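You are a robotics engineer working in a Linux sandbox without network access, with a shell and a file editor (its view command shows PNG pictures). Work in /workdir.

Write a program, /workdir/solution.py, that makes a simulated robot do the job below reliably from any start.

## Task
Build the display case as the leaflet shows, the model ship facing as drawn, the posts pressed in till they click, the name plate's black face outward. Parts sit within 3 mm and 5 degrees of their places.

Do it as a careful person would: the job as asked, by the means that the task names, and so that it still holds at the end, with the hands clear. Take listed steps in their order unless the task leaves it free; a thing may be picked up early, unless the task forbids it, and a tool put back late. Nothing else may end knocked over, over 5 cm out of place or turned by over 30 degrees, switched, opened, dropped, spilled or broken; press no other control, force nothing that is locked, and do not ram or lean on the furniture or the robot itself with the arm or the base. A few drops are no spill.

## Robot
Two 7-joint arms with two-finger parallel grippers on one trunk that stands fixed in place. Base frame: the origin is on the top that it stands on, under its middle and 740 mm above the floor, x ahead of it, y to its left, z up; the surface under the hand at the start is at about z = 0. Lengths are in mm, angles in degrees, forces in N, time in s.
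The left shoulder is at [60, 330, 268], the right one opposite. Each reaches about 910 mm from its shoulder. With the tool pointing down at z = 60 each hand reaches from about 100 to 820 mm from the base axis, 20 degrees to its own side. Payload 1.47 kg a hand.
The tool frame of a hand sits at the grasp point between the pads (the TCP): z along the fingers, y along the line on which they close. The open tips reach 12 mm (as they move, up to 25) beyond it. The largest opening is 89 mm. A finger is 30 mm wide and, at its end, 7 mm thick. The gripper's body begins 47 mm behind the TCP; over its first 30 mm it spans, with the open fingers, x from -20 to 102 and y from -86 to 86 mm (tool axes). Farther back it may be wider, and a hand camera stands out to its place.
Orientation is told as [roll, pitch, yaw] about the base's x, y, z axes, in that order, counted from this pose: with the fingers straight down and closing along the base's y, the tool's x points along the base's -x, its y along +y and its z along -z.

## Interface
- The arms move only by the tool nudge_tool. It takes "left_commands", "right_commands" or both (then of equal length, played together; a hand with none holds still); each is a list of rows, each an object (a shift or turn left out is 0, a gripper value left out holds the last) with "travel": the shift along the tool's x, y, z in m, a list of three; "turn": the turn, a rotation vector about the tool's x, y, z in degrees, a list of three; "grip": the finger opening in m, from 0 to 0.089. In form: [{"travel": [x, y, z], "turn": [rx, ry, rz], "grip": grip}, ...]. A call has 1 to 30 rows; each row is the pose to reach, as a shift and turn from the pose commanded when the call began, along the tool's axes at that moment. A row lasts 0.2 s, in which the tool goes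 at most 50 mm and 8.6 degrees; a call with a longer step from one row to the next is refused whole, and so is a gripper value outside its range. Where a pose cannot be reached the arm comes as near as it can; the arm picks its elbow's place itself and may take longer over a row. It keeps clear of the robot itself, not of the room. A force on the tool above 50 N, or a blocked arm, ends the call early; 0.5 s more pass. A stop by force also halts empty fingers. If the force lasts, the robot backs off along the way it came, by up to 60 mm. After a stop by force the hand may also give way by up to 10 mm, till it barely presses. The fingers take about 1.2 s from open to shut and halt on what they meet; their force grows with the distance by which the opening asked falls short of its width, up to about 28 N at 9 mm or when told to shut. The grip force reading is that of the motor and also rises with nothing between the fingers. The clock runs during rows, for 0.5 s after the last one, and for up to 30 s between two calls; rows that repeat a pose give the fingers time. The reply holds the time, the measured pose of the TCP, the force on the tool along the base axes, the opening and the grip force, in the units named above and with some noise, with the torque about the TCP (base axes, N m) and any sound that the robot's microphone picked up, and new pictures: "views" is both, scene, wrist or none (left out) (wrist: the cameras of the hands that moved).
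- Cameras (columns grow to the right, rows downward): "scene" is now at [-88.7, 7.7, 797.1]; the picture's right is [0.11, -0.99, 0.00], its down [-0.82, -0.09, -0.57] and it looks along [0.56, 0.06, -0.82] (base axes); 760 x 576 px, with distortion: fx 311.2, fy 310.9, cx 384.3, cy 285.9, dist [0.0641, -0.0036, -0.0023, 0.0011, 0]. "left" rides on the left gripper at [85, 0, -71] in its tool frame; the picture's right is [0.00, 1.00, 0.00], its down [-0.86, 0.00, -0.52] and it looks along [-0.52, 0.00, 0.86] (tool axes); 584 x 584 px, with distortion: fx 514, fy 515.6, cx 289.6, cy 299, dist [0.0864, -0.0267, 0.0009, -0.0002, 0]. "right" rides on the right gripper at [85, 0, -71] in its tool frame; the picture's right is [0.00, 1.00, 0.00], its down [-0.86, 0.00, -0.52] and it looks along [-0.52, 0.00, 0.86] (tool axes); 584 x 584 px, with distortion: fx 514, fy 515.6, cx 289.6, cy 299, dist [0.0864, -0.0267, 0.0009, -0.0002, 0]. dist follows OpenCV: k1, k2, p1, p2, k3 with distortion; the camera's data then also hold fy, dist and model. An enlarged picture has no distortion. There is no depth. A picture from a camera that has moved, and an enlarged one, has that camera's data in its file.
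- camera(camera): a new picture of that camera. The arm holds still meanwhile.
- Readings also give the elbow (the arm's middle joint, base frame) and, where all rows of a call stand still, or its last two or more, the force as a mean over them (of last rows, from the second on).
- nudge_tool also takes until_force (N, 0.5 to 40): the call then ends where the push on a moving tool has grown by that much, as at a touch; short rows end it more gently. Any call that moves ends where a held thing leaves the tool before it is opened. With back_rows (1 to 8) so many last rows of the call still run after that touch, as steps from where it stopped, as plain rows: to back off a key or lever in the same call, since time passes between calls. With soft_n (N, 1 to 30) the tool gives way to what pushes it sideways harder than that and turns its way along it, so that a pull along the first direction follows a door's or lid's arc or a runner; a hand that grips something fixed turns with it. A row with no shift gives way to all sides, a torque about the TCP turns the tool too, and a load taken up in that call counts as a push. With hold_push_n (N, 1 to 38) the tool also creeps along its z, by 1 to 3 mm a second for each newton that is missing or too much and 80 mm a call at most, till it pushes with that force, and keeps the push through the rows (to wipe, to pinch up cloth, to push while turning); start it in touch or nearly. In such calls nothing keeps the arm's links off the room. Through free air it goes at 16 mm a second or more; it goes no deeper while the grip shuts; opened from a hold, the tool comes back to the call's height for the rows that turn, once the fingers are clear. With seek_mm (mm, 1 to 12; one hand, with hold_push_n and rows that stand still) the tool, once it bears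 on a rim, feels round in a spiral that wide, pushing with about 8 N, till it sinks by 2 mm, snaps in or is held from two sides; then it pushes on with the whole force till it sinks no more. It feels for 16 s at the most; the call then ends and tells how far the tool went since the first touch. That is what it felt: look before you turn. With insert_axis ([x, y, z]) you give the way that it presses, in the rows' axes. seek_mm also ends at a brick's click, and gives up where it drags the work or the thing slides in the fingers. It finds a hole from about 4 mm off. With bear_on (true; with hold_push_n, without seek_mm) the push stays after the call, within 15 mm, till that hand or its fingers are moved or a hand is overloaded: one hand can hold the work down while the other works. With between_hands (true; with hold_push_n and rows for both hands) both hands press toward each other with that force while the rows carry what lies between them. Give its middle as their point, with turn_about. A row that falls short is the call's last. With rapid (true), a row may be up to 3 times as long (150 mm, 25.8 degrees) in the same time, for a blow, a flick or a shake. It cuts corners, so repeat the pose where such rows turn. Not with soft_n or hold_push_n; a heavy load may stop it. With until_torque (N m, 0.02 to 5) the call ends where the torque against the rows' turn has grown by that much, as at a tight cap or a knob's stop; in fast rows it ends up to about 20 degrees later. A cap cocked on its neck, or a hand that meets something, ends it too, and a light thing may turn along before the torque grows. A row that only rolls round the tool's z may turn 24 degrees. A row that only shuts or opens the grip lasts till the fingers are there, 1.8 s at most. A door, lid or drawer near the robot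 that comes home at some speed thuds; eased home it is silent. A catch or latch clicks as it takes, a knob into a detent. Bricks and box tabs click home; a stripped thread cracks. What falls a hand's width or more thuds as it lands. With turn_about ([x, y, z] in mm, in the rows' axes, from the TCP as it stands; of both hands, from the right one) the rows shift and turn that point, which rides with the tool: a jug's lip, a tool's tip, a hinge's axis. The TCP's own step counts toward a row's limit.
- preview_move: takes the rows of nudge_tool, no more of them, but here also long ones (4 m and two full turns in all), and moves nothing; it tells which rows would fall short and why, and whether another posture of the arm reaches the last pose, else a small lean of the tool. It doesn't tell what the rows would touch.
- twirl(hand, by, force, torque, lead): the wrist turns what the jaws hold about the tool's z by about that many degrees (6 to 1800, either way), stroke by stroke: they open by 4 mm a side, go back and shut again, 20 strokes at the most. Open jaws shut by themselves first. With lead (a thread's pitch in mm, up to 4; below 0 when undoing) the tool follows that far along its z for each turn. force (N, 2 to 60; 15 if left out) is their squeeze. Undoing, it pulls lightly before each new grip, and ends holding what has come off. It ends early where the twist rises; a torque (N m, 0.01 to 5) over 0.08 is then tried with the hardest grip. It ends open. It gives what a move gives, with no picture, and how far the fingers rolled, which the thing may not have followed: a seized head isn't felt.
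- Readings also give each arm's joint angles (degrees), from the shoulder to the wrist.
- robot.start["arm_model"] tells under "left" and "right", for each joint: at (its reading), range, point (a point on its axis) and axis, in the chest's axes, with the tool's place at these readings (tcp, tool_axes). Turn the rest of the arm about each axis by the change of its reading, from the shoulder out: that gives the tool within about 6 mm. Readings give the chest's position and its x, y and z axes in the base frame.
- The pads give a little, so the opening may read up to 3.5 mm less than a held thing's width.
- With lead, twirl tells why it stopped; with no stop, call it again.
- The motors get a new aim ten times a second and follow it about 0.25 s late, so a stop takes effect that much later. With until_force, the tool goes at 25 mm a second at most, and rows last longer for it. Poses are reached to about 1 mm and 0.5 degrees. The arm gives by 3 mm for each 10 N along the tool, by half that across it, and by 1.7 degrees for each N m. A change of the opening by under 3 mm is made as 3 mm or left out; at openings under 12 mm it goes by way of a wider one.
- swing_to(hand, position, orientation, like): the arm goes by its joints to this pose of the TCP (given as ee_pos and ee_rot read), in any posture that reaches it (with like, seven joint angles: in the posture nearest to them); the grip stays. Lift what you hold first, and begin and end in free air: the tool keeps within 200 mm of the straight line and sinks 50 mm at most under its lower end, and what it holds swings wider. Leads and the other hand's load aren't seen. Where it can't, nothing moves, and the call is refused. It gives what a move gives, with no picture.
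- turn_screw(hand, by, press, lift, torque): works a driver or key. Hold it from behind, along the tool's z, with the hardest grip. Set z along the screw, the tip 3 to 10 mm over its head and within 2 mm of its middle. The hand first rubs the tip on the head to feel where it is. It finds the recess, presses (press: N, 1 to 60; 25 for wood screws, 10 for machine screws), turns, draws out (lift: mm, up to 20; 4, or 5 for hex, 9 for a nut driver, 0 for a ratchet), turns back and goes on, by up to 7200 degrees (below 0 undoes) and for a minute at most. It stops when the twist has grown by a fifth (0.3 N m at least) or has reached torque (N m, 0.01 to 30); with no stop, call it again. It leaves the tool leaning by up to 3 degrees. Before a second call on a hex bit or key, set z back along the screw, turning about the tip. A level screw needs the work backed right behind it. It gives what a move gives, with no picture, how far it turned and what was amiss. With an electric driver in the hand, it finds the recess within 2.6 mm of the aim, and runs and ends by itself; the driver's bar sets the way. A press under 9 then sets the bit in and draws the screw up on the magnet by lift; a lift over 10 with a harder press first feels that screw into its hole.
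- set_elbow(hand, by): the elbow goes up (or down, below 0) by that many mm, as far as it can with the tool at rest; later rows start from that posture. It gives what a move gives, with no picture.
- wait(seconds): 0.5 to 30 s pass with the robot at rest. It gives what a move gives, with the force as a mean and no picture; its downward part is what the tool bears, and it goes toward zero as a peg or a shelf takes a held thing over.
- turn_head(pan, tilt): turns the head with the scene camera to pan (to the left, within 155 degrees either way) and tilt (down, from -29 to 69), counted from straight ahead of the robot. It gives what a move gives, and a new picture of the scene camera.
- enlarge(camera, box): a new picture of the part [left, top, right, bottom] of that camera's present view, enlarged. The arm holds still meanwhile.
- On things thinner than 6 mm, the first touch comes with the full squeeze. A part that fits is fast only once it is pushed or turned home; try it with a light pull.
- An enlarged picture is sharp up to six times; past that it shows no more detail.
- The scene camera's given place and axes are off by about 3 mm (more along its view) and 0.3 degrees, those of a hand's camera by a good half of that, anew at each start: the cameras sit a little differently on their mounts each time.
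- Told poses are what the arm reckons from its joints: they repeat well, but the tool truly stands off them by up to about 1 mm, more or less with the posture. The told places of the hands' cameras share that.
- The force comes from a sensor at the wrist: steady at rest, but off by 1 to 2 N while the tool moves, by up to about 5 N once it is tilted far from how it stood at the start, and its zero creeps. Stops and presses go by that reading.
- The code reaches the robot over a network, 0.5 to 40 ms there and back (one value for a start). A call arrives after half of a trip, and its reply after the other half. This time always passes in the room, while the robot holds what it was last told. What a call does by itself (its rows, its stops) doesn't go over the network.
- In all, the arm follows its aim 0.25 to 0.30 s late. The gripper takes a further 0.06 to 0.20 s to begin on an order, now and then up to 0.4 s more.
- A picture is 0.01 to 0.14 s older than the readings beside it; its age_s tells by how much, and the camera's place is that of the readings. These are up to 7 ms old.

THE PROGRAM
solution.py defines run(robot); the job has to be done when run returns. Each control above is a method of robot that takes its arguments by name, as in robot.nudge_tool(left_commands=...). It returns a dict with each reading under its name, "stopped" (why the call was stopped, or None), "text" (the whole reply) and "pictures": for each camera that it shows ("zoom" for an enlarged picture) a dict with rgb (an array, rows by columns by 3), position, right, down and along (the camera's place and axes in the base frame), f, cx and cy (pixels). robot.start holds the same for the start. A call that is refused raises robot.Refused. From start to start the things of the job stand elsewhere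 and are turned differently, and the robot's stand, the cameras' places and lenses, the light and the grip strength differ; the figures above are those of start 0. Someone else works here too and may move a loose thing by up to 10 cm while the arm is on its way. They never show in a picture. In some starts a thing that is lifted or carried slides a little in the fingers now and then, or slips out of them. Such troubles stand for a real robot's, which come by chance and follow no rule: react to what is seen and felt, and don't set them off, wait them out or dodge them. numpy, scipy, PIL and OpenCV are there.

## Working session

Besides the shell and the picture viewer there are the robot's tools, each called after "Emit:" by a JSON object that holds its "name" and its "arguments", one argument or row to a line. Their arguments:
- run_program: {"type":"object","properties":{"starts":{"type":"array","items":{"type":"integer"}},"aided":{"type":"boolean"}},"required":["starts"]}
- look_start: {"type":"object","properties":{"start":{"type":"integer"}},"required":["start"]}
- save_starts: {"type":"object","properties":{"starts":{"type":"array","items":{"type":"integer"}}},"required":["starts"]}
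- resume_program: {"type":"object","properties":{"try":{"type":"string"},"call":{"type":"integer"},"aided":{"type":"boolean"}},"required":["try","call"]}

Start 0 reads:
t: 0.0
left_ee_pos: [446.3, 281.9, 279.6]
left_ee_rot: [0.0, 0.0, 0.0]
left_contact_force: [0.0, 0.0, 0.0]
left_torque: [0.0, 0.0, 0.0]
left_grip_width: 88.8
left_grip_force: 0.0
left_joint angles: [73.6, -33.0, -53.7, 124.5, -26.7, 77.9, -149.2]
left_elbow: [63.0, 470.1, 531.0]
right_ee_pos: [444.1, -129.0, 263.2]
right_ee_rot: [0.1, 0.0, 0.0]
right_contact_force: [0.0, 0.0, 0.0]
right_torque: [0.0, 0.0, 0.0]
right_grip_width: 88.8
right_grip_force: 0.1
right_joint angles: [47.1, -8.6, -18.4, 120.0, -2.8, 68.1, -150.0]
right_elbow: [76.1, -336.9, 565.1]
chest position: [0.0, -0.2, 268.0]
chest axes: [[1.0, -0.0002, 0.0], [0.0002, 1.0, 0.0], [0.0, 0.0, 1.0]]
head pan, tilt: [6.1, 55.4]
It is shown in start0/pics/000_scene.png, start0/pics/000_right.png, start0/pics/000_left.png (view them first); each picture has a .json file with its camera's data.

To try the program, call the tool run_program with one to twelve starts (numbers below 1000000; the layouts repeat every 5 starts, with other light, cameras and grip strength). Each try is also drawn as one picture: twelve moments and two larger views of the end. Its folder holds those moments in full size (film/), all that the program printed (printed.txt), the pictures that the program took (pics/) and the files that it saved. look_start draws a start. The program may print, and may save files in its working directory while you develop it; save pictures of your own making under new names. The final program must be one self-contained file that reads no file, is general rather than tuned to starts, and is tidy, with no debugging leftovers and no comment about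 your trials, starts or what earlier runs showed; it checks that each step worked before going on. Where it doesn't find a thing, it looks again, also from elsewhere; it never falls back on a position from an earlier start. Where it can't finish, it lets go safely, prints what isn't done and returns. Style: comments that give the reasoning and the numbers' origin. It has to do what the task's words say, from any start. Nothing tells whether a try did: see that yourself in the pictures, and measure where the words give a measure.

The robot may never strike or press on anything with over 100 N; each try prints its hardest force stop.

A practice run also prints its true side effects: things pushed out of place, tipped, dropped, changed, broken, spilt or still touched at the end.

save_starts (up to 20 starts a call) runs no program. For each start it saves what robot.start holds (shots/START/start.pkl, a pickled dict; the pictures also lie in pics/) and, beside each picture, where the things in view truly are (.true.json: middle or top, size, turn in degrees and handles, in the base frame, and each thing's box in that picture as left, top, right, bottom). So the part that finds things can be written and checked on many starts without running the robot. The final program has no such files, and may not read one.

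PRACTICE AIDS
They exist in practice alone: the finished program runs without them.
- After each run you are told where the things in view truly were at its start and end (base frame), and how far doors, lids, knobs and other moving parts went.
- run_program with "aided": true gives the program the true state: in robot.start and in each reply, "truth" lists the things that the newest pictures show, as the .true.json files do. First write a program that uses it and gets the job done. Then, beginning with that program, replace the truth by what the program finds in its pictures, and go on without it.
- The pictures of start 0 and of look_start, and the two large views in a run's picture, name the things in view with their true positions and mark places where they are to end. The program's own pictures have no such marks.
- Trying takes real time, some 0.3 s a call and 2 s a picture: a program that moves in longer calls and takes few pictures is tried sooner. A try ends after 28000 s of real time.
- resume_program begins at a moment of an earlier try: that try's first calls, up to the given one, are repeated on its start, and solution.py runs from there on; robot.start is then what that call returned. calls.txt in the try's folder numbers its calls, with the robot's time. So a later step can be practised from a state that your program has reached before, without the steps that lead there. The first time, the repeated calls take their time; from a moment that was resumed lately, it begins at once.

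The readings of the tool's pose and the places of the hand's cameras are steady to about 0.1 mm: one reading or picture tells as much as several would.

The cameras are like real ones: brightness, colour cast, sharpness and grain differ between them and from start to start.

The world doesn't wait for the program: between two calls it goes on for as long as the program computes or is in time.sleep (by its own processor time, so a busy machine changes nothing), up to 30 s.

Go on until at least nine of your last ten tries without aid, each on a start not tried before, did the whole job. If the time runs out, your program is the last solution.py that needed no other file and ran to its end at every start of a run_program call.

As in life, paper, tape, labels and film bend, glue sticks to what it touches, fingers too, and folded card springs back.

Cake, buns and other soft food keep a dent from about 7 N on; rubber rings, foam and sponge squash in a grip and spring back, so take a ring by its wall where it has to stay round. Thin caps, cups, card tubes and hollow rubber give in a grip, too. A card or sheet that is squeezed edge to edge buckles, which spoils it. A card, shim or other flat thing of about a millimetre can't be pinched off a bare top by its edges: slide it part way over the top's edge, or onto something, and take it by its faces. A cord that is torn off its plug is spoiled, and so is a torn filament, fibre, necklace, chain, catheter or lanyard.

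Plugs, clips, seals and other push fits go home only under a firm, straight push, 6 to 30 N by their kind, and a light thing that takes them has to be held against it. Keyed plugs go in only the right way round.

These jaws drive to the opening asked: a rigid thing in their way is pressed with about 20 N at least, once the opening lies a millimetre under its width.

```bash
cd /workdir; ls -laR . | head -50; cat start0/pics/*.json; nproc; free -g; python3 -c "import cv2, scipy, numpy; print(cv2.__version__, scipy.__version__, numpy.__version__)"; pip list 2>/dev/null
```

```text
.:
total 16
drwxr-xr-x  4 agent agent 4096 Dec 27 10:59 .
drwxr-xr-x 22 root  root  4096 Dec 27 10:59 ..
drwxr-xr-x  2 agent agent 4096 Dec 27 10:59 pics
drwxr-xr-x  3 agent agent 4096 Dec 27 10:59 start0

./pics:
total 8
drwxr-xr-x 2 agent agent 4096 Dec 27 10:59 .
drwxr-xr-x 4 agent agent 4096 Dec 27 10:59 ..

./start0:
total 12
drwxr-xr-x 3 agent agent 4096 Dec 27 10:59 .
drwxr-xr-x 4 agent agent 4096 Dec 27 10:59 ..
drwxr-xr-x 2 agent agent 4096 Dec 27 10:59 pics

./start0/pics:
total 1328
drwxr-xr-x 2 agent agent   4096 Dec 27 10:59 .
drwxr-xr-x 3 agent agent   4096 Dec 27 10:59 ..
-rw-r--r-- 1 agent agent    273 Jan  1  1970 000_left.json
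-rw-r--r-- 1 agent agent 375465 Jan  1  1970 000_left.png
-rw-r--r-- 1 agent agent    272 Jan  1  1970 000_right.json
-rw-r--r-- 1 agent agent 434589 Jan  1  1970 000_right.png
-rw-r--r-- 1 agent agent    272 Jan  1  1970 000_scene.json
-rw-r--r-- 1 agent agent 521625 Jan  1  1970 000_scene.png
{"position": [361.4, 281.6, 349.8], "right": [0.0013, 1.0, -0.0009], "down": [0.8563, -0.0007, 0.5165], "along": [0.5165, -0.0014, -0.8563], "f": 514.0, "cx": 289.6, "cy": 299.0, "fy": 515.6, "dist": [0.0864, -0.0267, 0.0009, -0.0002, 0], "model": "radial", "age_s": 0.113}{"position": [358.1, -128.9, 333.7], "right": [0.0021, 1.0, 0.001], "down": [0.8559, -0.0024, 0.5171], "along": [0.5171, -0.0002, -0.8559], "f": 514.0, "cx": 289.6, "cy": 299.0, "fy": 515.6, "dist": [0.0864, -0.0267, 0.0009, -0.0002, 0], "model": "radial", "age_s": 0.096}{"position": [-88.7, 7.7, 797.1], "right": [0.1067, -0.9943, 0.0], "down": [-0.8187, -0.0879, -0.5675], "along": [0.5642, 0.0606, -0.8234], "f": 311.2, "cx": 384.3, "cy": 285.9, "fy": 310.9, "dist": [0.0641, -0.0036, -0.0023, 0.0011, 0], "model": "radial", "age_s": 0.093}2
               total        used        free      shared  buff/cache   available
Mem:               3           0           3           0           0           3
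Swap:              0           0           0
4.12.0 1.16.1 2.3.5
```

View /workdir/start0/pics/000_scene.png

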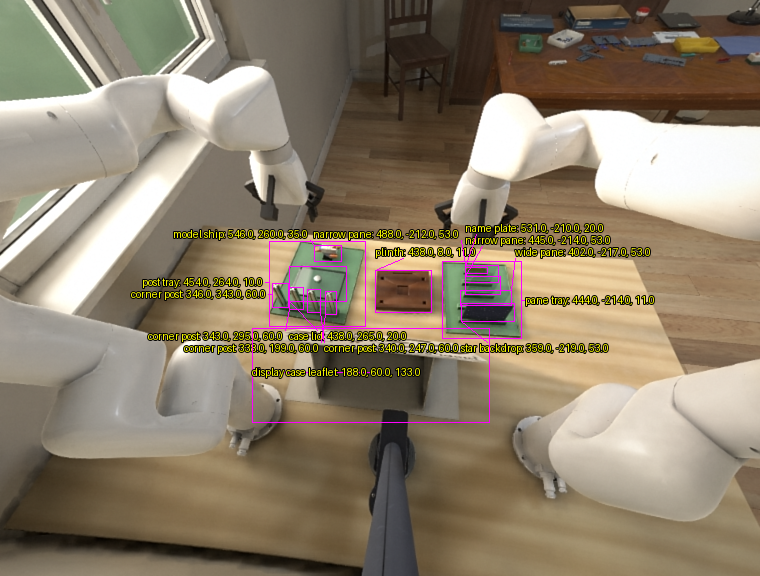

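View /workdir/start0/pics/000_right.png

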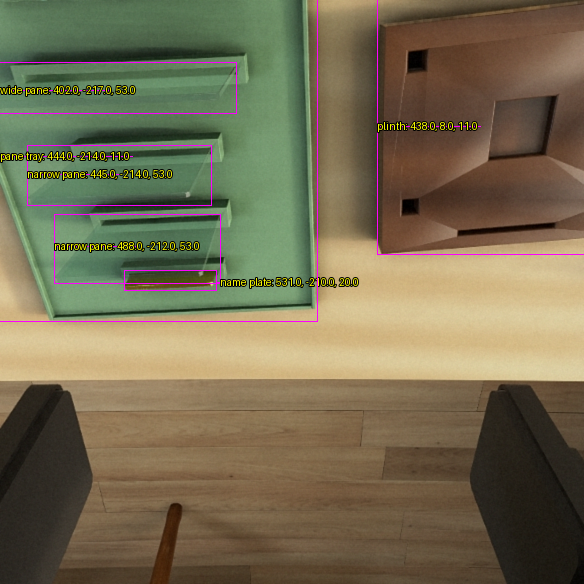

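View /workdir/start0/pics/000_left.png

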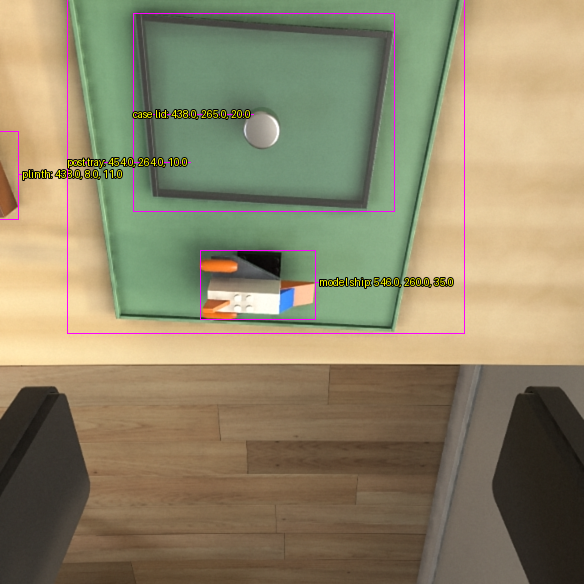

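Emit:
{"name": "save_starts", "arguments": {
  "starts": [0,1,2,3,4,5,6,7,8,9,10,11,12,13,14,15,16,17,18,19]
}}

```text
shots/0: start.pkl, pics/000_scene.true.json, pics/000_right.true.json, pics/000_left.true.json
shots/1: start.pkl, pics/000_scene.true.json, pics/000_right.true.json, pics/000_left.true.json
shots/2: start.pkl, pics/000_scene.true.json, pics/000_right.true.json, pics/000_left.true.json
shots/3: start.pkl, pics/000_scene.true.json, pics/000_right.true.json, pics/000_left.true.json
shots/4: start.pkl, pics/000_scene.true.json, pics/000_right.true.json, pics/000_left.true.json
shots/5: start.pkl, pics/000_scene.true.json, pics/000_right.true.json, pics/000_left.true.json
shots/6: start.pkl, pics/000_scene.true.json, pics/000_right.true.json, pics/000_left.true.json
shots/7: start.pkl, pics/000_scene.true.json, pics/000_right.true.json, pics/000_left.true.json
shots/8: start.pkl, pics/000_scene.true.json, pics/000_right.true.json, pics/000_left.true.json
shots/9: start.pkl, pics/000_scene.true.json, pics/000_right.true.json, pics/000_left.true.json
shots/10: start.pkl, pics/000_scene.true.json, pics/000_right.true.json, pics/000_left.true.json
shots/11: start.pkl, pics/000_scene.true.json, pics/000_right.true.json, pics/000_left.true.json
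shots/12: start.pkl, pics/000_scene.true.json, pics/000_right.true.json, pics/000_left.true.json
shots/13: start.pkl, pics/000_scene.true.json, pics/000_right.true.json, pics/000_left.true.json
shots/14: start.pkl, pics/000_scene.true.json, pics/000_right.true.json, pics/000_left.true.json
shots/15: start.pkl, pics/000_scene.true.json, pics/000_right.true.json, pics/000_left.true.json
shots/16: start.pkl, pics/000_scene.true.json, pics/000_right.true.json, pics/000_left.true.json
shots/17: start.pkl, pics/000_scene.true.json, pics/000_right.true.json, pics/000_left.true.json
shots/18: start.pkl, pics/000_scene.true.json, pics/000_right.true.json, pics/000_left.true.json
shots/19: start.pkl, pics/000_scene.true.json, pics/000_right.true.json, pics/000_left.true.json
```

Emit:
{"name": "look_start", "arguments": {
  "start": 1
}}

```text
t: 0.0
left_ee_pos: [398.8, 501.9, 293.4]
left_ee_rot: [0.0, -0.1, 0.0]
left_contact_force: [0.0, 0.0, 0.0]
left_torque: [0.0, 0.0, 0.0]
left_grip_width: 88.8
left_grip_force: 0.1
left_joint angles: [-52.2, -20.9, 21.6, 125.4, 7.9, 74.2, 145.9]
left_elbow: [38.9, 271.9, 558.9]
right_ee_pos: [462.7, -8.6, 271.3]
right_ee_rot: [0.0, 0.0, 0.0]
right_contact_force: [0.0, 0.0, 0.0]
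right_torque: [0.0, 0.0, 0.0]
right_grip_width: 88.8
right_grip_force: 0.0
right_joint angles: [25.7, 7.6, 13.8, 100.9, -1.9, 71.7, -140.0]
right_elbow: [135.0, -279.9, 552.2]
chest position: [0.0, 0.2, 268.0]
chest axes: [[1.0, 0.0, 0.0], [0.0, 1.0, 0.0], [0.0, 0.0, 1.0]]
head pan, tilt: [12.2, 57.5]
pictures: runs/002_start1/pics/000_scene.png, runs/002_start1/pics/000_right.png, runs/002_start1/pics/000_left.png
```

```bash
cd /workdir; cat shots/0/pics/000_scene.true.json; echo; ls -R shots/0 runs; python3 -c "
import pickle
d=pickle.load(open('shots/0/start.pkl','rb'))
for k,v in d.items():
    if k=='pictures':
        for c,p in v.items(): print(c,{a:(b if a!='rgb' else b.shape) for a,b in p.items()})
    else: print(k,repr(v))
"
```

```text
{"time_s": 0.0, "things": [{"name": "plinth", "centre": [438.0, 8.0, 11.0], "size": [160.0, 134.0, 22.0], "yaw": 95.0, "tilt": 0, "foot_top_z": [0.0, 22.0], "box": [375, 270, 431, 312]}, {"name": "star backdrop", "centre": [359.0, -219.0, 53.0], "size": [117.0, 3.0, 90.0], "yaw": 93.0, "tilt": 0, "foot_top_z": [8.0, 98.0], "box": [461, 303, 514, 321]}, {"name": "wide pane", "centre": [402.0, -217.0, 53.0], "size": [117.0, 3.0, 90.0], "yaw": 93.0, "tilt": 0, "foot_top_z": [8.0, 98.0], "box": [460, 290, 511, 305]}, {"name": "narrow pane", "centre": [445.0, -214.0, 53.0], "size": [77.0, 3.0, 90.0], "yaw": 93.0, "tilt": 0, "foot_top_z": [8.0, 98.0], "box": [465, 276, 500, 294]}, {"name": "narrow pane", "centre": [488.0, -212.0, 53.0], "size": [77.0, 3.0, 90.0], "yaw": 93.0, "tilt": 0, "foot_top_z": [8.0, 98.0], "box": [465, 265, 498, 282]}, {"name": "name plate", "centre": [531.0, -210.0, 20.0], "size": [60.0, 3.0, 24.0], "yaw": 93.0, "tilt": 0, "foot_top_z": [8.0, 32.0], "box": [465, 267, 487, 273]}, {"name": "model ship", "centre":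 [546.0, 260.0, 35.0], "size": [78.0, 48.0, 60.0], "yaw": 87.0, "tilt": 0, "foot_top_z": [5.0, 65.0], "box": [314, 245, 341, 261]}, {"name": "case lid", "centre": [438.0, 265.0, 20.0], "size": [146.0, 106.0, 30.0], "yaw": 87.0, "tilt": 0, "foot_top_z": [5.0, 35.0], "box": [289, 266, 346, 301]}, {"name": "corner post", "centre": [338.0, 199.0, 60.0], "size": [14.0, 14.0, 104.0], "yaw": 87.0, "tilt": 0, "foot_top_z": [8.0, 112.0], "box": [325, 291, 336, 314]}, {"name": "corner post", "centre": [340.0, 247.0, 60.0], "size": [14.0, 14.0, 104.0], "yaw": 87.0, "tilt": 0, "foot_top_z": [8.0, 112.0], "box": [307, 289, 320, 312]}, {"name": "corner post", "centre": [343.0, 295.0, 60.0], "size": [14.0, 14.0, 104.0], "yaw": 87.0, "tilt": 0, "foot_top_z": [8.0, 112.0], "box": [289, 287, 303, 309]}, {"name": "corner post", "centre": [346.0, 343.0, 60.0], "size": [14.0, 14.0, 104.0], "yaw": 87.0, "tilt": 0, "foot_top_z": [8.0, 112.0], "box": [272, 283, 288, 307]}, {"name": "pane tray", "centre": [444.0, -214.0, 11.0], "size": [200.0, 250.0, 21.0], "yaw": 93.0, "tilt": 0, "foot_top_z": [0.0, 21.0], "box": [442, 261, 521, 338]}, {"name": "post tray", "centre": [454.0, 264.0, 10.0], "size": [220.0, 280.0, 20.0], "yaw": 87.0, "tilt": 0, "foot_top_z": [0.0, 20.0], "box": [269, 241, 365, 326]}, {"name": "display case leaflet", "centre": [188.0, 60.0, 133.0], "size": [420.0, 193.0, 265.0], "yaw": 90.0, "tilt": 0, "foot_top_z": [0.0, 265.0], "box": [252, 328, 489, 422]}]}
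runs:
002_start1

runs/002_start1:
pics

runs/002_start1/pics:
000_left.json
000_left.png
000_right.json
000_right.png
000_scene.json
000_scene.png

shots/0:
pics
start.pkl

shots/0/pics:
000_left.json
000_left.png
000_left.true.json
000_right.json
000_right.png
000_right.true.json
000_scene.json
000_scene.png
000_scene.true.json
stopped None
text 't: 0.0\nleft_ee_pos: [446.3, 281.9, 279.6]\nleft_ee_rot: [0.0, 0.0, 0.0]\nleft_contact_force: [0.0, 0.0, 0.0]\nleft_torque: [0.0, 0.0, 0.0]\nleft_grip_width: 88.8\nleft_grip_force: 0.0\nleft_joint angles: [73.6, -33.0, -53.7, 124.5, -26.7, 77.9, -149.2]\nleft_elbow: [63.0, 470.1, 531.0]\nright_ee_pos: [444.1, -129.0, 263.2]\nright_ee_rot: [0.1, 0.0, 0.0]\nright_contact_force: [0.0, 0.0, 0.0]\nright_torque: [0.0, 0.0, 0.0]\nright_grip_width: 88.8\nright_grip_force: 0.1\nright_joint angles: [47.1, -8.6, -18.4, 120.0, -2.8, 68.1, -150.0]\nright_elbow: [76.1, -336.9, 565.1]\nchest position: [0.0, -0.2, 268.0]\nchest axes: [[1.0, -0.0002, 0.0], [0.0002, 1.0, 0.0], [0.0, 0.0, 1.0]]\nhead pan, tilt: [6.1, 55.4]'
t 0.0
left_ee_pos [446.3, 281.9, 279.6]
left_ee_rot [0.0, 0.0, 0.0]
left_contact_force [0.0, 0.0, 0.0]
left_torque [0.0, 0.0, 0.0]
left_grip_width 88.8
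left_grip_force 0.0
left_joint angles [73.6, -33.0, -53.7, 124.5, -26.7, 77.9, -149.2]
left_elbow [63.0, 470.1, 531.0]
right_ee_pos [444.1, -129.0, 263.2]
right_ee_rot [0.1, 0.0, 0.0]
right_contact_force [0.0, 0.0, 0.0]
right_torque [0.0, 0.0, 0.0]
right_grip_width 88.8
right_grip_force 0.1
right_joint angles [47.1, -8.6, -18.4, 120.0, -2.8, 68.1, -150.0]
right_elbow [76.1, -336.9, 565.1]
chest position [0.0, -0.2, 268.0]
chest axes [[1.0, -0.0002, 0.0], [0.0002, 1.0, 0.0], [0.0, 0.0, 1.0]]
head pan, tilt [6.1, 55.4]
scene {'position': array([-88.7,   7.7, 797.1]), 'right': array([ 0.1067, -0.9943,  0.    ]), 'down': array([-0.8187, -0.0879, -0.5675]), 'along': array([ 0.5642,  0.0606, -0.8234]), 'f': 311.2, 'cx': 384.3, 'cy': 285.9, 'fy': 310.9, 'dist': array([ 0.0641, -0.0036, -0.0023,  0.0011,  0.    ]), 'model': 'radial', 'age_s': 0.093, 'rgb': (576, 760, 3)}
right {'position': array([ 358.1, -128.9,  333.7]), 'right': array([0.0021, 1.    , 0.001 ]), 'down': array([ 0.8559, -0.0024,  0.5171]), 'along': array([ 5.171e-01, -2.000e-04, -8.559e-01]), 'f': 514.0, 'cx': 289.6, 'cy': 299.0, 'fy': 515.6, 'dist': array([ 0.0864, -0.0267,  0.0009, -0.0002,  0.    ]), 'model': 'radial', 'age_s': 0.096, 'rgb': (584, 584, 3)}
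left {'position': array([361.4, 281.6, 349.8]), 'right': array([ 1.3e-03,  1.0e+00, -9.0e-04]), 'down': array([ 8.563e-01, -7.000e-04,  5.165e-01]), 'along': array([ 0.5165, -0.0014, -0.8563]), 'f': 514.0, 'cx': 289.6, 'cy': 299.0, 'fy': 515.6, 'dist': array([ 0.0864, -0.0267,  0.0009, -0.0002,  0.    ]), 'model': 'radial', 'age_s': 0.113, 'rgb': (584, 584, 3)}
arm_model {'left': {'at': [73.58, -32.96, -53.71, 124.52, -26.66, 77.88, -149.2], 'range': [[-175.0, 175.0], [-116.0, 118.0], [-175.0, 175.0], [-3.0, 181.0], [-175.0, 175.0], [-95.0, 178.0], [-175.0, 175.0]], 'point': [[60.0, 330.0, 0.0], [60.0, 330.0, 0.0], [14.9, 482.9, 245.9], [62.9, 469.9, 262.8], [380.8, 320.8, 258.5], [380.8, 320.8, 258.5], [446.1, 281.9, 161.5]], 'axis': [[0.0, 0.0, -1.0], [0.9592, 0.2826, 0.0], [0.1538, -0.5219, -0.839], [0.3766, 0.816, -0.4385], [-0.8398, 0.5006, 0.2101], [0.512, 0.859, 0.0001], [0.0001, -0.0002, 1.0]], 'slides': [False, False, False, False, False, False, False], 'tcp': [446.1, 282.0, 11.7], 'tool_axes': [[-1.0, 0.0, 0.0001], [0.0, 1.0, 0.0002], [-0.0001, 0.0002, -1.0]]}, 'right': {'at': [47.11, -8.63, -18.38, 120.02, -2.83, 68.12, -150.0], 'range': [[-175.0, 175.0], [-116.0, 118.0], [-175.0, 175.0], [-3.0, 181.0], [-175.0, 175.0], [-95.0, 178.0], [-175.0, 175.0]], 'point': [[60.0, -330.0, 0.0], [60.0, -330.0, 0.0], [30.1, -362.2, 289.7], [75.7, -337.4, 297.2], [378.0, -167.4, 241.9], [378.0, -167.4, 241.9], [443.9, -129.3, 145.0]], 'axis': [[0.0, 0.0, 1.0], [-0.7326, 0.6806, 0.0], [-0.1021, -0.1099, 0.9887], [-0.483, 0.8743, 0.0473], [0.8041, 0.4643, -0.3713], [-0.4995, 0.8663, 0.0015], [0.0006, 0.002, -1.0]], 'slides': [False, False, False, False, False, False, False], 'tcp': [444.0, -129.0, -4.8], 'tool_axes': [[-1.0, 0.0006, -0.0006], [0.0006, 1.0, 0.002], [0.0006, 0.002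, -1.0]]}}
```

View /workdir/runs/002_start1/pics/000_scene.png

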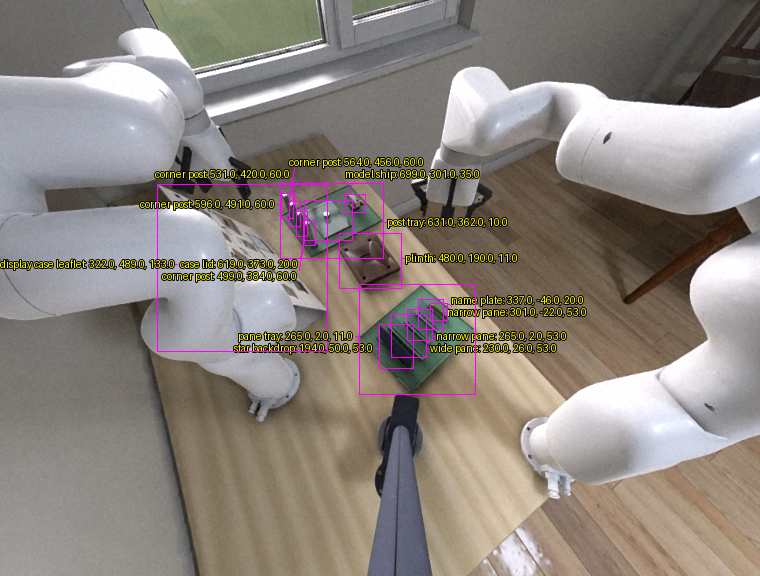

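```bash
cd /workdir; python3 -c "
import json,pickle
for s in range(20):
    d=pickle.load(open(f'shots/{s}/start.pkl','rb'))
    print('== start',s,d['left_ee_pos'],d['right_ee_pos'],d['head pan, tilt'],d['chest position'], d['pictures']['scene']['position'],d['pictures']['scene']['f'],d['pictures']['left']['f'],d['pictures']['scene']['rgb'].shape,d['pictures']['left']['rgb'].shape)
    if s<10:
      for t in json.load(open(f'shots/{s}/pics/000_scene.true.json'))['things']:
        print('  ',t['name'],t['centre'],t['size'],t['yaw'],t['tilt'], {k:v for k,v in t.items() if k not in ('name','centre','size','yaw','tilt','box','foot_top_z')} or '')
"
python3 -c "
import cv2,numpy as np
ims=[cv2.imread(f'/workdir/shots/{s}/pics/000_scene.png') for s in range(2,6)]
print([i.shape for i in ims])
ims=[cv2.resize(i,(760,576)) for i in ims]
cv2.imwrite('/tmp/a.png',np.vstack([np.hstack(ims[:2]),np.hstack(ims[2:])]))
"
```

```text
== start 0 [446.3, 281.9, 279.6] [444.1, -129.0, 263.2] [6.1, 55.4] [0.0, -0.2, 268.0] [-88.7   7.7 797.1] 311.2 514.0 (576, 760, 3) (584, 584, 3)
   plinth [438.0, 8.0, 11.0] [160.0, 134.0, 22.0] 95.0 0 
   star backdrop [359.0, -219.0, 53.0] [117.0, 3.0, 90.0] 93.0 0 
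   wide pane [402.0, -217.0, 53.0] [117.0, 3.0, 90.0] 93.0 0 
   narrow pane [445.0, -214.0, 53.0] [77.0, 3.0, 90.0] 93.0 0 
   narrow pane [488.0, -212.0, 53.0] [77.0, 3.0, 90.0] 93.0 0 
   name plate [531.0, -210.0, 20.0] [60.0, 3.0, 24.0] 93.0 0 
   model ship [546.0, 260.0, 35.0] [78.0, 48.0, 60.0] 87.0 0 
   case lid [438.0, 265.0, 20.0] [146.0, 106.0, 30.0] 87.0 0 
   corner post [338.0, 199.0, 60.0] [14.0, 14.0, 104.0] 87.0 0 
   corner post [340.0, 247.0, 60.0] [14.0, 14.0, 104.0] 87.0 0 
   corner post [343.0, 295.0, 60.0] [14.0, 14.0, 104.0] 87.0 0 
   corner post [346.0, 343.0, 60.0] [14.0, 14.0, 104.0] 87.0 0 
   pane tray [444.0, -214.0, 11.0] [200.0, 250.0, 21.0] 93.0 0 
   post tray [454.0, 264.0, 10.0] [220.0, 280.0, 20.0] 87.0 0 
   display case leaflet [188.0, 60.0, 133.0] [420.0, 193.0, 265.0] 90.0 0 
== start 1 [398.8, 501.9, 293.4] [462.7, -8.6, 271.3] [12.2, 57.5] [0.0, 0.2, 268.0] [-92.1  14.7 794.5] 309.2 514.0 (576, 760, 3) (584, 584, 3)
   plinth [480.0, 190.0, 11.0] [160.0, 134.0, 22.0] 42.0 0 
   star backdrop [194.0, 50.0, 53.0] [117.0, 3.0, 90.0] 56.0 0 
   wide pane [230.0, 26.0, 53.0] [117.0, 3.0, 90.0] 56.0 0 
   narrow pane [265.0, 2.0, 53.0] [77.0, 3.0, 90.0] 56.0 0 
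   narrow pane [301.0, -22.0, 53.0] [77.0, 3.0, 90.0] 56.0 0 
   name plate [337.0, -46.0, 20.0] [60.0, 3.0, 24.0] 56.0 0 
   model ship [699.0, 301.0, 35.0] [78.0, 48.0, 60.0] 48.0 0 
   case lid [619.0, 373.0, 20.0] [146.0, 106.0, 30.0] 48.0 0 
   corner post [499.0, 384.0, 60.0] [14.0, 14.0, 104.0] 48.0 0 
   corner post [531.0, 420.0, 60.0] [14.0, 14.0, 104.0] 48.0 0 
   corner post [564.0, 456.0, 60.0] [14.0, 14.0, 104.0] 48.0 0 
   corner post [596.0, 491.0, 60.0] [14.0, 14.0, 104.0] 48.0 0 
   display case leaflet [322.0, 489.0, 133.0] [420.0, 193.0, 265.0] 55.0 0 
   pane tray [265.0, 2.0, 11.0] [200.0, 250.0, 21.0] 56.0 0 
   post tray [631.0, 362.0, 10.0] [220.0, 280.0, 20.0] 48.0 0 
== start 2 [410.1, 421.5, 250.7] [491.9, -26.9, 270.8] [23.5, 47.0] [-0.0, 0.1, 268.1] [-87.   31.8 808.2] 354.8 514.0 (576, 760, 3) (584, 584, 3)
   plinth [447.0, 121.0, 11.0] [160.0, 134.0, 22.0] 74.0 0 
   star backdrop [350.0, -102.0, 53.0] [117.0, 3.0, 90.0] 91.0 0 
   wide pane [393.0, -102.0, 53.0] [117.0, 3.0, 90.0] 91.0 0 
   narrow pane [436.0, -101.0, 53.0] [77.0, 3.0, 90.0] 91.0 0 
   narrow pane [479.0, -101.0, 53.0] [77.0, 3.0, 90.0] 91.0 0 
   name plate [522.0, -100.0, 20.0] [60.0, 3.0, 24.0] 91.0 0 
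   model ship [526.0, 363.0, 35.0] [78.0, 48.0, 60.0] 89.0 0 
   case lid [418.0, 363.0, 20.0] [146.0, 106.0, 30.0] 89.0 0 
   corner post [322.0, 340.0, 60.0] [14.0, 14.0, 104.0] 89.0 0 
   corner post [323.0, 388.0, 60.0] [14.0, 14.0, 104.0] 89.0 0 
   corner post [323.0, 435.0, 60.0] [14.0, 14.0, 104.0] 89.0 0 
   post tray [434.0, 362.0, 10.0] [220.0, 280.0, 20.0] 89.0 0 
   pane tray [435.0, -101.0, 11.0] [200.0, 250.0, 21.0] 91.0 0 
   display case leaflet [165.0, -9.0, 133.0] [420.0, 193.0, 265.0] 90.0 0 
== start 3 [444.2, 307.5, 259.1] [549.8, -330.4, 258.8] [-5.8, 51.1] [-0.1, 0.1, 268.1] [-84.3  -7.7 802.7] 376.0 514.0 (576, 760, 3) (584, 584, 3)
   plinth [408.0, 36.0, 11.0] [160.0, 134.0, 22.0] 96.0 0 
   star backdrop [361.0, -203.0, 53.0] [117.0, 3.0, 90.0] 88.0 0 
   wide pane [404.0, -205.0, 53.0] [117.0, 3.0, 90.0] 88.0 0 
   narrow pane [447.0, -207.0, 53.0] [77.0, 3.0, 90.0] 88.0 0 
   narrow pane [490.0, -209.0, 53.0] [77.0, 3.0, 90.0] 88.0 0 
   name plate [533.0, -210.0, 20.0] [60.0, 3.0, 24.0] 88.0 0 
   model ship [546.0, 263.0, 35.0] [78.0, 48.0, 60.0] 89.0 0 
   case lid [438.0, 263.0, 20.0] [146.0, 106.0, 30.0] 89.0 0 
   corner post [341.0, 192.0, 60.0] [14.0, 14.0, 104.0] 89.0 0 
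   corner post [341.0, 240.0, 60.0] [14.0, 14.0, 104.0] 89.0 0 
   corner post [342.0, 288.0, 60.0] [14.0, 14.0, 104.0] 89.0 0 
   corner post [342.0, 336.0, 60.0] [14.0, 14.0, 104.0] 89.0 0 
   post tray [454.0, 263.0, 10.0] [220.0, 280.0, 20.0] 89.0 0 
   pane tray [446.0, -207.0, 11.0] [200.0, 250.0, 21.0] 88.0 0 
   display case leaflet [178.0, 38.0, 133.0] [420.0, 193.0, 265.0] 95.0 0 
== start 4 [440.5, 248.3, 248.0] [431.6, -168.4, 289.0] [4.1, 51.3] [0.1, -0.0, 267.9] [-84.4   5.4 802.4] 293.9 514.0 (576, 760, 3) (584, 584, 3)
   plinth [395.0, -6.0, 11.0] [160.0, 134.0, 22.0] 93.0 0 
   star backdrop [359.0, -216.0, 53.0] [117.0, 3.0, 90.0] 86.0 0 
   wide pane [401.0, -219.0, 53.0] [117.0, 3.0, 90.0] 86.0 0 
   narrow pane [444.0, -222.0, 53.0] [77.0, 3.0, 90.0] 86.0 0 
   narrow pane [487.0, -225.0, 53.0] [77.0, 3.0, 90.0] 86.0 0 
   name plate [530.0, -228.0, 20.0] [60.0, 3.0, 24.0] 86.0 0 
   model ship [520.0, 249.0, 35.0] [78.0, 48.0, 60.0] 85.0 0 
   case lid [412.0, 257.0, 20.0] [146.0, 106.0, 30.0] 85.0 0 
   corner post [311.0, 193.0, 60.0] [14.0, 14.0, 104.0] 85.0 0 
   corner post [315.0, 241.0, 60.0] [14.0, 14.0, 104.0] 85.0 0 
   corner post [319.0, 289.0, 60.0] [14.0, 14.0, 104.0] 85.0 0 
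   corner post [322.0, 337.0, 60.0] [14.0, 14.0, 104.0] 85.0 0 
   post tray [428.0, 256.0, 10.0] [220.0, 280.0, 20.0] 85.0 0 
   pane tray [443.0, -222.0, 11.0] [200.0, 250.0, 21.0] 86.0 0 
   display case leaflet [164.0, -40.0, 133.0] [420.0, 193.0, 265.0] 90.0 0 
== start 5 [346.7, 181.8, 346.7] [373.6, -117.4, 308.9] [3.2, 54.0] [0.1, -0.2, 268.0] [-87.    4.  798.9] 301.5 514.0 (576, 760, 3) (584, 584, 3)
   plinth [438.0, 8.0, 11.0] [160.0, 134.0, 22.0] 95.0 0 
   star backdrop [359.0, -219.0, 53.0] [117.0, 3.0, 90.0] 93.0 0 
   wide pane [402.0, -216.0, 53.0] [117.0, 3.0, 90.0] 93.0 0 
   narrow pane [445.0, -214.0, 53.0] [77.0, 3.0, 90.0] 93.0 0 
   narrow pane [488.0, -212.0, 53.0] [77.0, 3.0, 90.0] 93.0 0 
   name plate [531.0, -210.0, 20.0] [60.0, 3.0, 24.0] 93.0 0 
   model ship [546.0, 260.0, 35.0] [78.0, 48.0, 60.0] 87.0 0 
   case lid [438.0, 265.0, 20.0] [146.0, 106.0, 30.0] 87.0 0 
   corner post [338.0, 199.0, 60.0] [14.0, 14.0, 104.0] 87.0 0 
   corner post [340.0, 247.0, 60.0] [14.0, 14.0, 104.0] 87.0 0 
   corner post [343.0, 295.0, 60.0] [14.0, 14.0, 104.0] 87.0 0 
   corner post [346.0, 343.0, 60.0] [14.0, 14.0, 104.0] 87.0 0 
   pane tray [444.0, -214.0, 11.0] [200.0, 250.0, 21.0] 93.0 0 
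   display case leaflet [188.0, 60.0, 133.0] [420.0, 193.0, 265.0] 90.0 0 
   post tray [454.0, 264.0, 10.0] [220.0, 280.0, 20.0] 87.0 0 
== start 6 [456.2, 449.7, 280.3] [462.8, 16.1, 282.1] [17.8, 57.2] [-0.1, -0.1, 268.1] [-93.6  21.2 794.9] 347.8 514.0 (576, 760, 3) (584, 584, 3)
   plinth [480.0, 190.0, 11.0] [160.0, 134.0, 22.0] 42.0 0 
   star backdrop [194.0, 50.0, 53.0] [117.0, 3.0, 90.0] 56.0 0 
   wide pane [230.0, 26.0, 53.0] [117.0, 3.0, 90.0] 56.0 0 
   narrow pane [265.0, 2.0, 53.0] [77.0, 3.0, 90.0] 56.0 0 
   narrow pane [301.0, -22.0, 53.0] [77.0, 3.0, 90.0] 56.0 0 
   name plate [337.0, -46.0, 20.0] [60.0, 3.0, 24.0] 56.0 0 
   model ship [699.0, 302.0, 35.0] [78.0, 48.0, 60.0] 48.0 0 
   case lid [619.0, 373.0, 20.0] [146.0, 106.0, 30.0] 48.0 0 
   corner post [499.0, 384.0, 60.0] [14.0, 14.0, 104.0] 48.0 0 
   corner post [531.0, 420.0, 60.0] [14.0, 14.0, 104.0] 48.0 0 
   corner post [564.0, 456.0, 60.0] [14.0, 14.0, 104.0] 48.0 0 
   corner post [596.0, 491.0, 60.0] [14.0, 14.0, 104.0] 48.0 0 
   display case leaflet [322.0, 489.0, 133.0] [420.0, 193.0, 265.0] 55.0 0 
   post tray [630.0, 363.0, 10.0] [220.0, 280.0, 20.0] 48.0 0 
   pane tray [265.0, 2.0, 11.0] [200.0, 250.0, 21.0] 56.0 0 
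== start 7 [284.5, 269.0, 253.4] [388.7, -46.5, 307.1] [23.8, 48.2] [0.1, 0.1, 267.9] [-88.   31.7 806.6] 360.9 514.0 (576, 760, 3) (584, 584, 3)
   plinth [447.0, 121.0, 11.0] [160.0, 134.0, 22.0] 74.0 0 
   star backdrop [350.0, -102.0, 53.0] [117.0, 3.0, 90.0] 91.0 0 
   wide pane [393.0, -102.0, 53.0] [117.0, 3.0, 90.0] 91.0 0 
   narrow pane [436.0, -101.0, 53.0] [77.0, 3.0, 90.0] 91.0 0 
   narrow pane [479.0, -101.0, 53.0] [77.0, 3.0, 90.0] 91.0 0 
   name plate [522.0, -100.0, 20.0] [60.0, 3.0, 24.0] 91.0 0 
   model ship [526.0, 362.0, 35.0] [78.0, 48.0, 60.0] 89.0 0 
   case lid [418.0, 362.0, 20.0] [146.0, 106.0, 30.0] 89.0 0 
   corner post [322.0, 291.0, 60.0] [14.0, 14.0, 104.0] 89.0 0 
   corner post [322.0, 339.0, 60.0] [14.0, 14.0, 104.0] 89.0 0 
   corner post [323.0, 387.0, 60.0] [14.0, 14.0, 104.0] 89.0 0 
   corner post [323.0, 435.0, 60.0] [14.0, 14.0, 104.0] 89.0 0 
   post tray [434.0, 362.0, 10.0] [220.0, 280.0, 20.0] 89.0 0 
   pane tray [435.0, -101.0, 11.0] [200.0, 250.0, 21.0] 91.0 0 
   display case leaflet [165.0, -9.0, 133.0] [420.0, 193.0, 265.0] 90.0 0 
== start 8 [384.1, 258.4, 291.9] [549.9, -330.0, 292.3] [12.7, 48.7] [-0.0, -0.2, 268.1] [-83.8  17.1 805.8] 358.5 514.0 (576, 760, 3) (584, 584, 3)
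   plinth [408.0, 36.0, 11.0] [160.0, 134.0, 22.0] 96.0 0 
   star backdrop [361.0, -203.0, 53.0] [117.0, 3.0, 90.0] 88.0 0 
   wide pane [404.0, -205.0, 53.0] [117.0, 3.0, 90.0] 88.0 0 
   narrow pane [447.0, -207.0, 53.0] [77.0, 3.0, 90.0] 88.0 0 
   narrow pane [490.0, -209.0, 53.0] [77.0, 3.0, 90.0] 88.0 0 
   name plate [533.0, -210.0, 20.0] [60.0, 3.0, 24.0] 88.0 0 
   model ship [546.0, 263.0, 35.0] [78.0, 48.0, 60.0] 89.0 0 
   case lid [438.0, 263.0, 20.0] [146.0, 106.0, 30.0] 89.0 0 
   corner post [341.0, 192.0, 60.0] [14.0, 14.0, 104.0] 89.0 0 
   corner post [341.0, 240.0, 60.0] [14.0, 14.0, 104.0] 89.0 0 
   corner post [342.0, 288.0, 60.0] [14.0, 14.0, 104.0] 89.0 0 
   corner post [342.0, 336.0, 60.0] [14.0, 14.0, 104.0] 89.0 0 
   post tray [454.0, 263.0, 10.0] [220.0, 280.0, 20.0] 89.0 0 
   pane tray [446.0, -207.0, 11.0] [200.0, 250.0, 21.0] 88.0 0 
   display case leaflet [178.0, 38.0, 133.0] [420.0, 193.0, 265.0] 95.0 0 
== start 9 [383.3, 258.7, 334.9] [430.0, -171.7, 261.6] [14.6, 46.4] [-0.0, 0.0, 267.9] [-82.5  20.2 809. ] 295.4 514.0 (576, 760, 3) (584, 584, 3)
   plinth [395.0, -6.0, 11.0] [160.0, 134.0, 22.0] 93.0 0 
   star backdrop [359.0, -216.0, 53.0] [117.0, 3.0, 90.0] 86.0 0 
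   wide pane [401.0, -219.0, 53.0] [117.0, 3.0, 90.0] 86.0 0 
   narrow pane [444.0, -222.0, 53.0] [77.0, 3.0, 90.0] 86.0 0 
   narrow pane [487.0, -225.0, 53.0] [77.0, 3.0, 90.0] 86.0 0 
   name plate [530.0, -228.0, 20.0] [60.0, 3.0, 24.0] 86.0 0 
   model ship [520.0, 249.0, 35.0] [78.0, 48.0, 60.0] 85.0 0 
   case lid [412.0, 257.0, 20.0] [146.0, 106.0, 30.0] 85.0 0 
   corner post [311.0, 193.0, 60.0] [14.0, 14.0, 104.0] 85.0 0 
   corner post [315.0, 241.0, 60.0] [14.0, 14.0, 104.0] 85.0 0 
   corner post [319.0, 289.0, 60.0] [14.0, 14.0, 104.0] 85.0 0 
   corner post [322.0, 337.0, 60.0] [14.0, 14.0, 104.0] 85.0 0 
   pane tray [443.0, -222.0, 11.0] [200.0, 250.0, 21.0] 86.0 0 
   post tray [428.0, 256.0, 10.0] [220.0, 280.0, 20.0] 85.0 0 
   display case leaflet [164.0, -40.0, 133.0] [420.0, 193.0, 265.0] 90.0 0 
== start 10 [419.3, 196.2, 303.6] [448.1, -113.2, 261.9] [-0.3, 55.7] [-0.0, -0.2, 268.0] [-8.870e+01 -3.000e-01  7.967e+02] 361.7 514.0 (576, 760, 3) (584, 584, 3)
== start 11 [415.2, 488.0, 329.6] [462.7, 1.9, 291.5] [37.7, 60.9] [0.1, 0.1, 268.1] [-108.1   40.   790.4] 298.3 514.0 (576, 760, 3) (584, 584, 3)
== start 12 [277.0, 276.3, 309.8] [539.0, -49.4, 274.5] [11.5, 54.2] [0.0, 0.1, 268.0] [-88.5  14.5 798.7] 299.4 514.0 (576, 760, 3) (584, 584, 3)
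== start 13 [333.0, 207.2, 353.2] [549.4, -330.4, 216.1] [1.9, 51.3] [0.1, -0.2, 267.9] [-84.3   2.4 802.3] 290.2 514.0 (576, 760, 3) (584, 584, 3)
== start 14 [423.9, 291.6, 256.1] [436.2, -154.3, 288.2] [1.1, 56.0] [0.1, -0.1, 268.0] [-88.9   1.3 796.4] 342.8 514.0 (576, 760, 3) (584, 584, 3)
== start 15 [387.4, 253.6, 352.2] [376.5, -106.5, 307.6] [5.6, 54.4] [0.0, -0.1, 267.9] [-87.6   7.  798.3] 343.5 514.0 (576, 760, 3) (584, 584, 3)
== start 16 [464.8, 458.7, 267.4] [389.8, 38.0, 301.2] [18.7, 57.3] [-0.0, -0.0, 268.0] [-94.   22.2 794.8] 293.5 514.0 (576, 760, 3) (584, 584, 3)
== start 17 [431.2, 342.2, 288.1] [459.8, -52.5, 249.8] [15.3, 47.5] [0.1, -0.1, 268.1] [-83.5  20.9 807.6] 347.5 514.0 (576, 760, 3) (584, 584, 3)
== start 18 [456.9, 275.8, 259.7] [433.8, -330.0, 259.8] [6.7, 55.0] [0.2, -0.2, 268.1] [-88.3   8.4 797.6] 369.9 514.0 (576, 760, 3) (584, 584, 3)
== start 19 [396.2, 239.0, 269.7] [436.8, -151.8, 280.6] [-0.7, 56.2] [0.1, 0.0, 268.1] [-89.2  -0.8 796.1] 308.0 514.0 (576, 760, 3) (584, 584, 3)
[(576, 760, 3), (576, 760, 3), (576, 760, 3), (576, 760, 3)]
```

View /tmp/a.png

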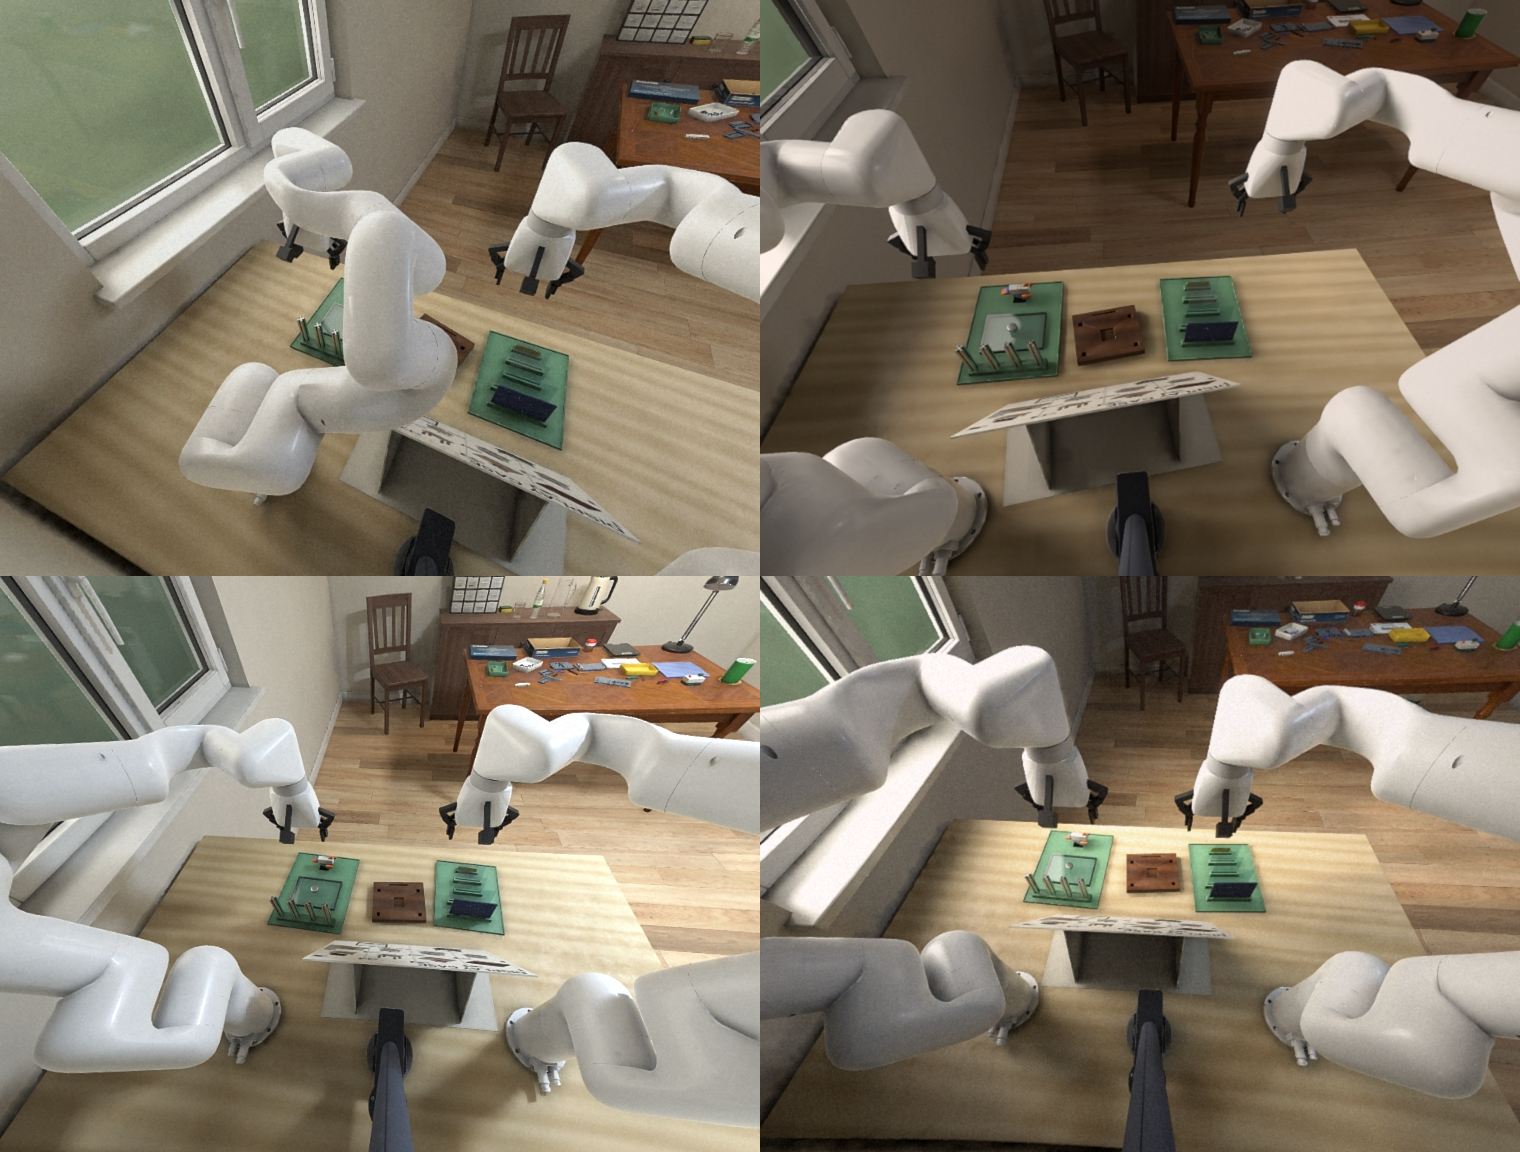

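```bash
mkdir -p /workdir/dev; cd /workdir; cat > dev/base.py <<'EOF'
import numpy as np, cv2, pickle
from scipy.spatial.transform import Rotation as Rot
R0 = np.diag([-1., 1., -1.])
def rot(rpy): return Rot.from_euler('xyz', rpy, degrees=True).as_matrix() @ R0
def rpy(R): return Rot.from_matrix(R @ R0.T).as_euler('xyz', degrees=True)
class Arm:
    def __init__(s, robot, hand):
        s.r, s.h = robot, hand
        s.take(robot.start); s.sync()
    def take(s, d):
        s.d = d
        s.p = np.array(d[s.h+'_ee_pos']); s.R = rot(d[s.h+'_ee_rot'])
        s.f = np.array(d[s.h+'_contact_force']); s.w = d[s.h+'_grip_width']; s.q = d[s.h+'_joint angles']
    def sync(s): s.cp, s.cR = s.p.copy(), s.R.copy()
    def move(s, p=None, R=None, grip=None, step=40, rstep=8, hold=0, **kw):
        p = s.cp if p is None else np.array(p, float); R = s.cR if R is None else R
        while True:
            dp = s.cR.T @ (p - s.cp); rv = Rot.from_matrix(s.cR.T @ R).as_rotvec(degrees=True)
            n = max(1, int(np.ceil(max(np.linalg.norm(dp)/step, np.linalg.norm(rv)/rstep))))
            m = min(n, 30-hold)
            rows = []
            for i in list(range(1, m+1))+[m]*hold:
                row = dict(travel=list(dp*i/n/1000), turn=list(rv*i/n))
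                if grip is not None: row['grip'] = grip/1000
                rows.append(row)
            d = s.r.nudge_tool(**{s.h+'_commands': rows}, **kw)
            s.cp = s.cp + s.cR @ dp*m/n; s.cR = s.cR @ Rot.from_rotvec(rv*m/n, degrees=True).as_matrix()
            s.take(d)
            if d['stopped']: s.sync(); print('STOPPED', d['stopped']); return d
            if m == n: return d
    def swing(s, p, o, like=None):
        kw = {} if like is None else dict(like=like)
        d = s.r.swing_to(hand=s.h, position=list(map(float,p)), orientation=list(map(float,o)), **kw)
        s.take(d); s.cp, s.cR = np.array(p,float), rot(o); return d
def save(name, pic):
    pickle.dump(pic, open(name+'.pkl','wb'))
    cv2.imwrite(name+'.png', pic['rgb'][:,:,::-1])
def truth(robot, name):
    return [t for t in robot.start['truth'] if t['name']==name]
def Rz(a):
    a=np.radians(a); return np.array([[np.cos(a),-np.sin(a),0],[np.sin(a),np.cos(a),0],[0,0,1]])
EOF
cat dev/base.py > solution.py; cat >> solution.py <<'EOF'
def run(robot):
    print(robot.start['truth'])
    L, Rr = Arm(robot,'left'), Arm(robot,'right')
    lf = truth(robot,'display case leaflet')[0]
    c = np.array(lf['centre']); a = lf['yaw']-90
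    A = L if c[1]>200 else Rr
    A.move([A.p[0],A.p[1],380])
    p = c + Rz(a)@np.array([290,0,0]); p[2]=330
    R = Rz(a+180) @ Rot.from_euler('y',-22,degrees=True).as_matrix() @ R0
    print(R, rpy(R))
    if A is Rr: L.move([350,420,380])
    d = A.swing(p, rpy(R)); print(d['text'])
    pic = robot.camera(camera=A.h)['pictures'][A.h]; save('leaf', pic)
    for i,b in enumerate([[0,0,300,300],[284,0,584,300],[0,150,300,450],[284,150,584,450]]):
        d = robot.enlarge(camera=A.h, box=b); print(d['text']); save(f'leaf{i}', d['pictures']['zoom'])
    save('scene', robot.camera(camera='scene')['pictures']['scene'])
EOF
```

```text
(no output)
```

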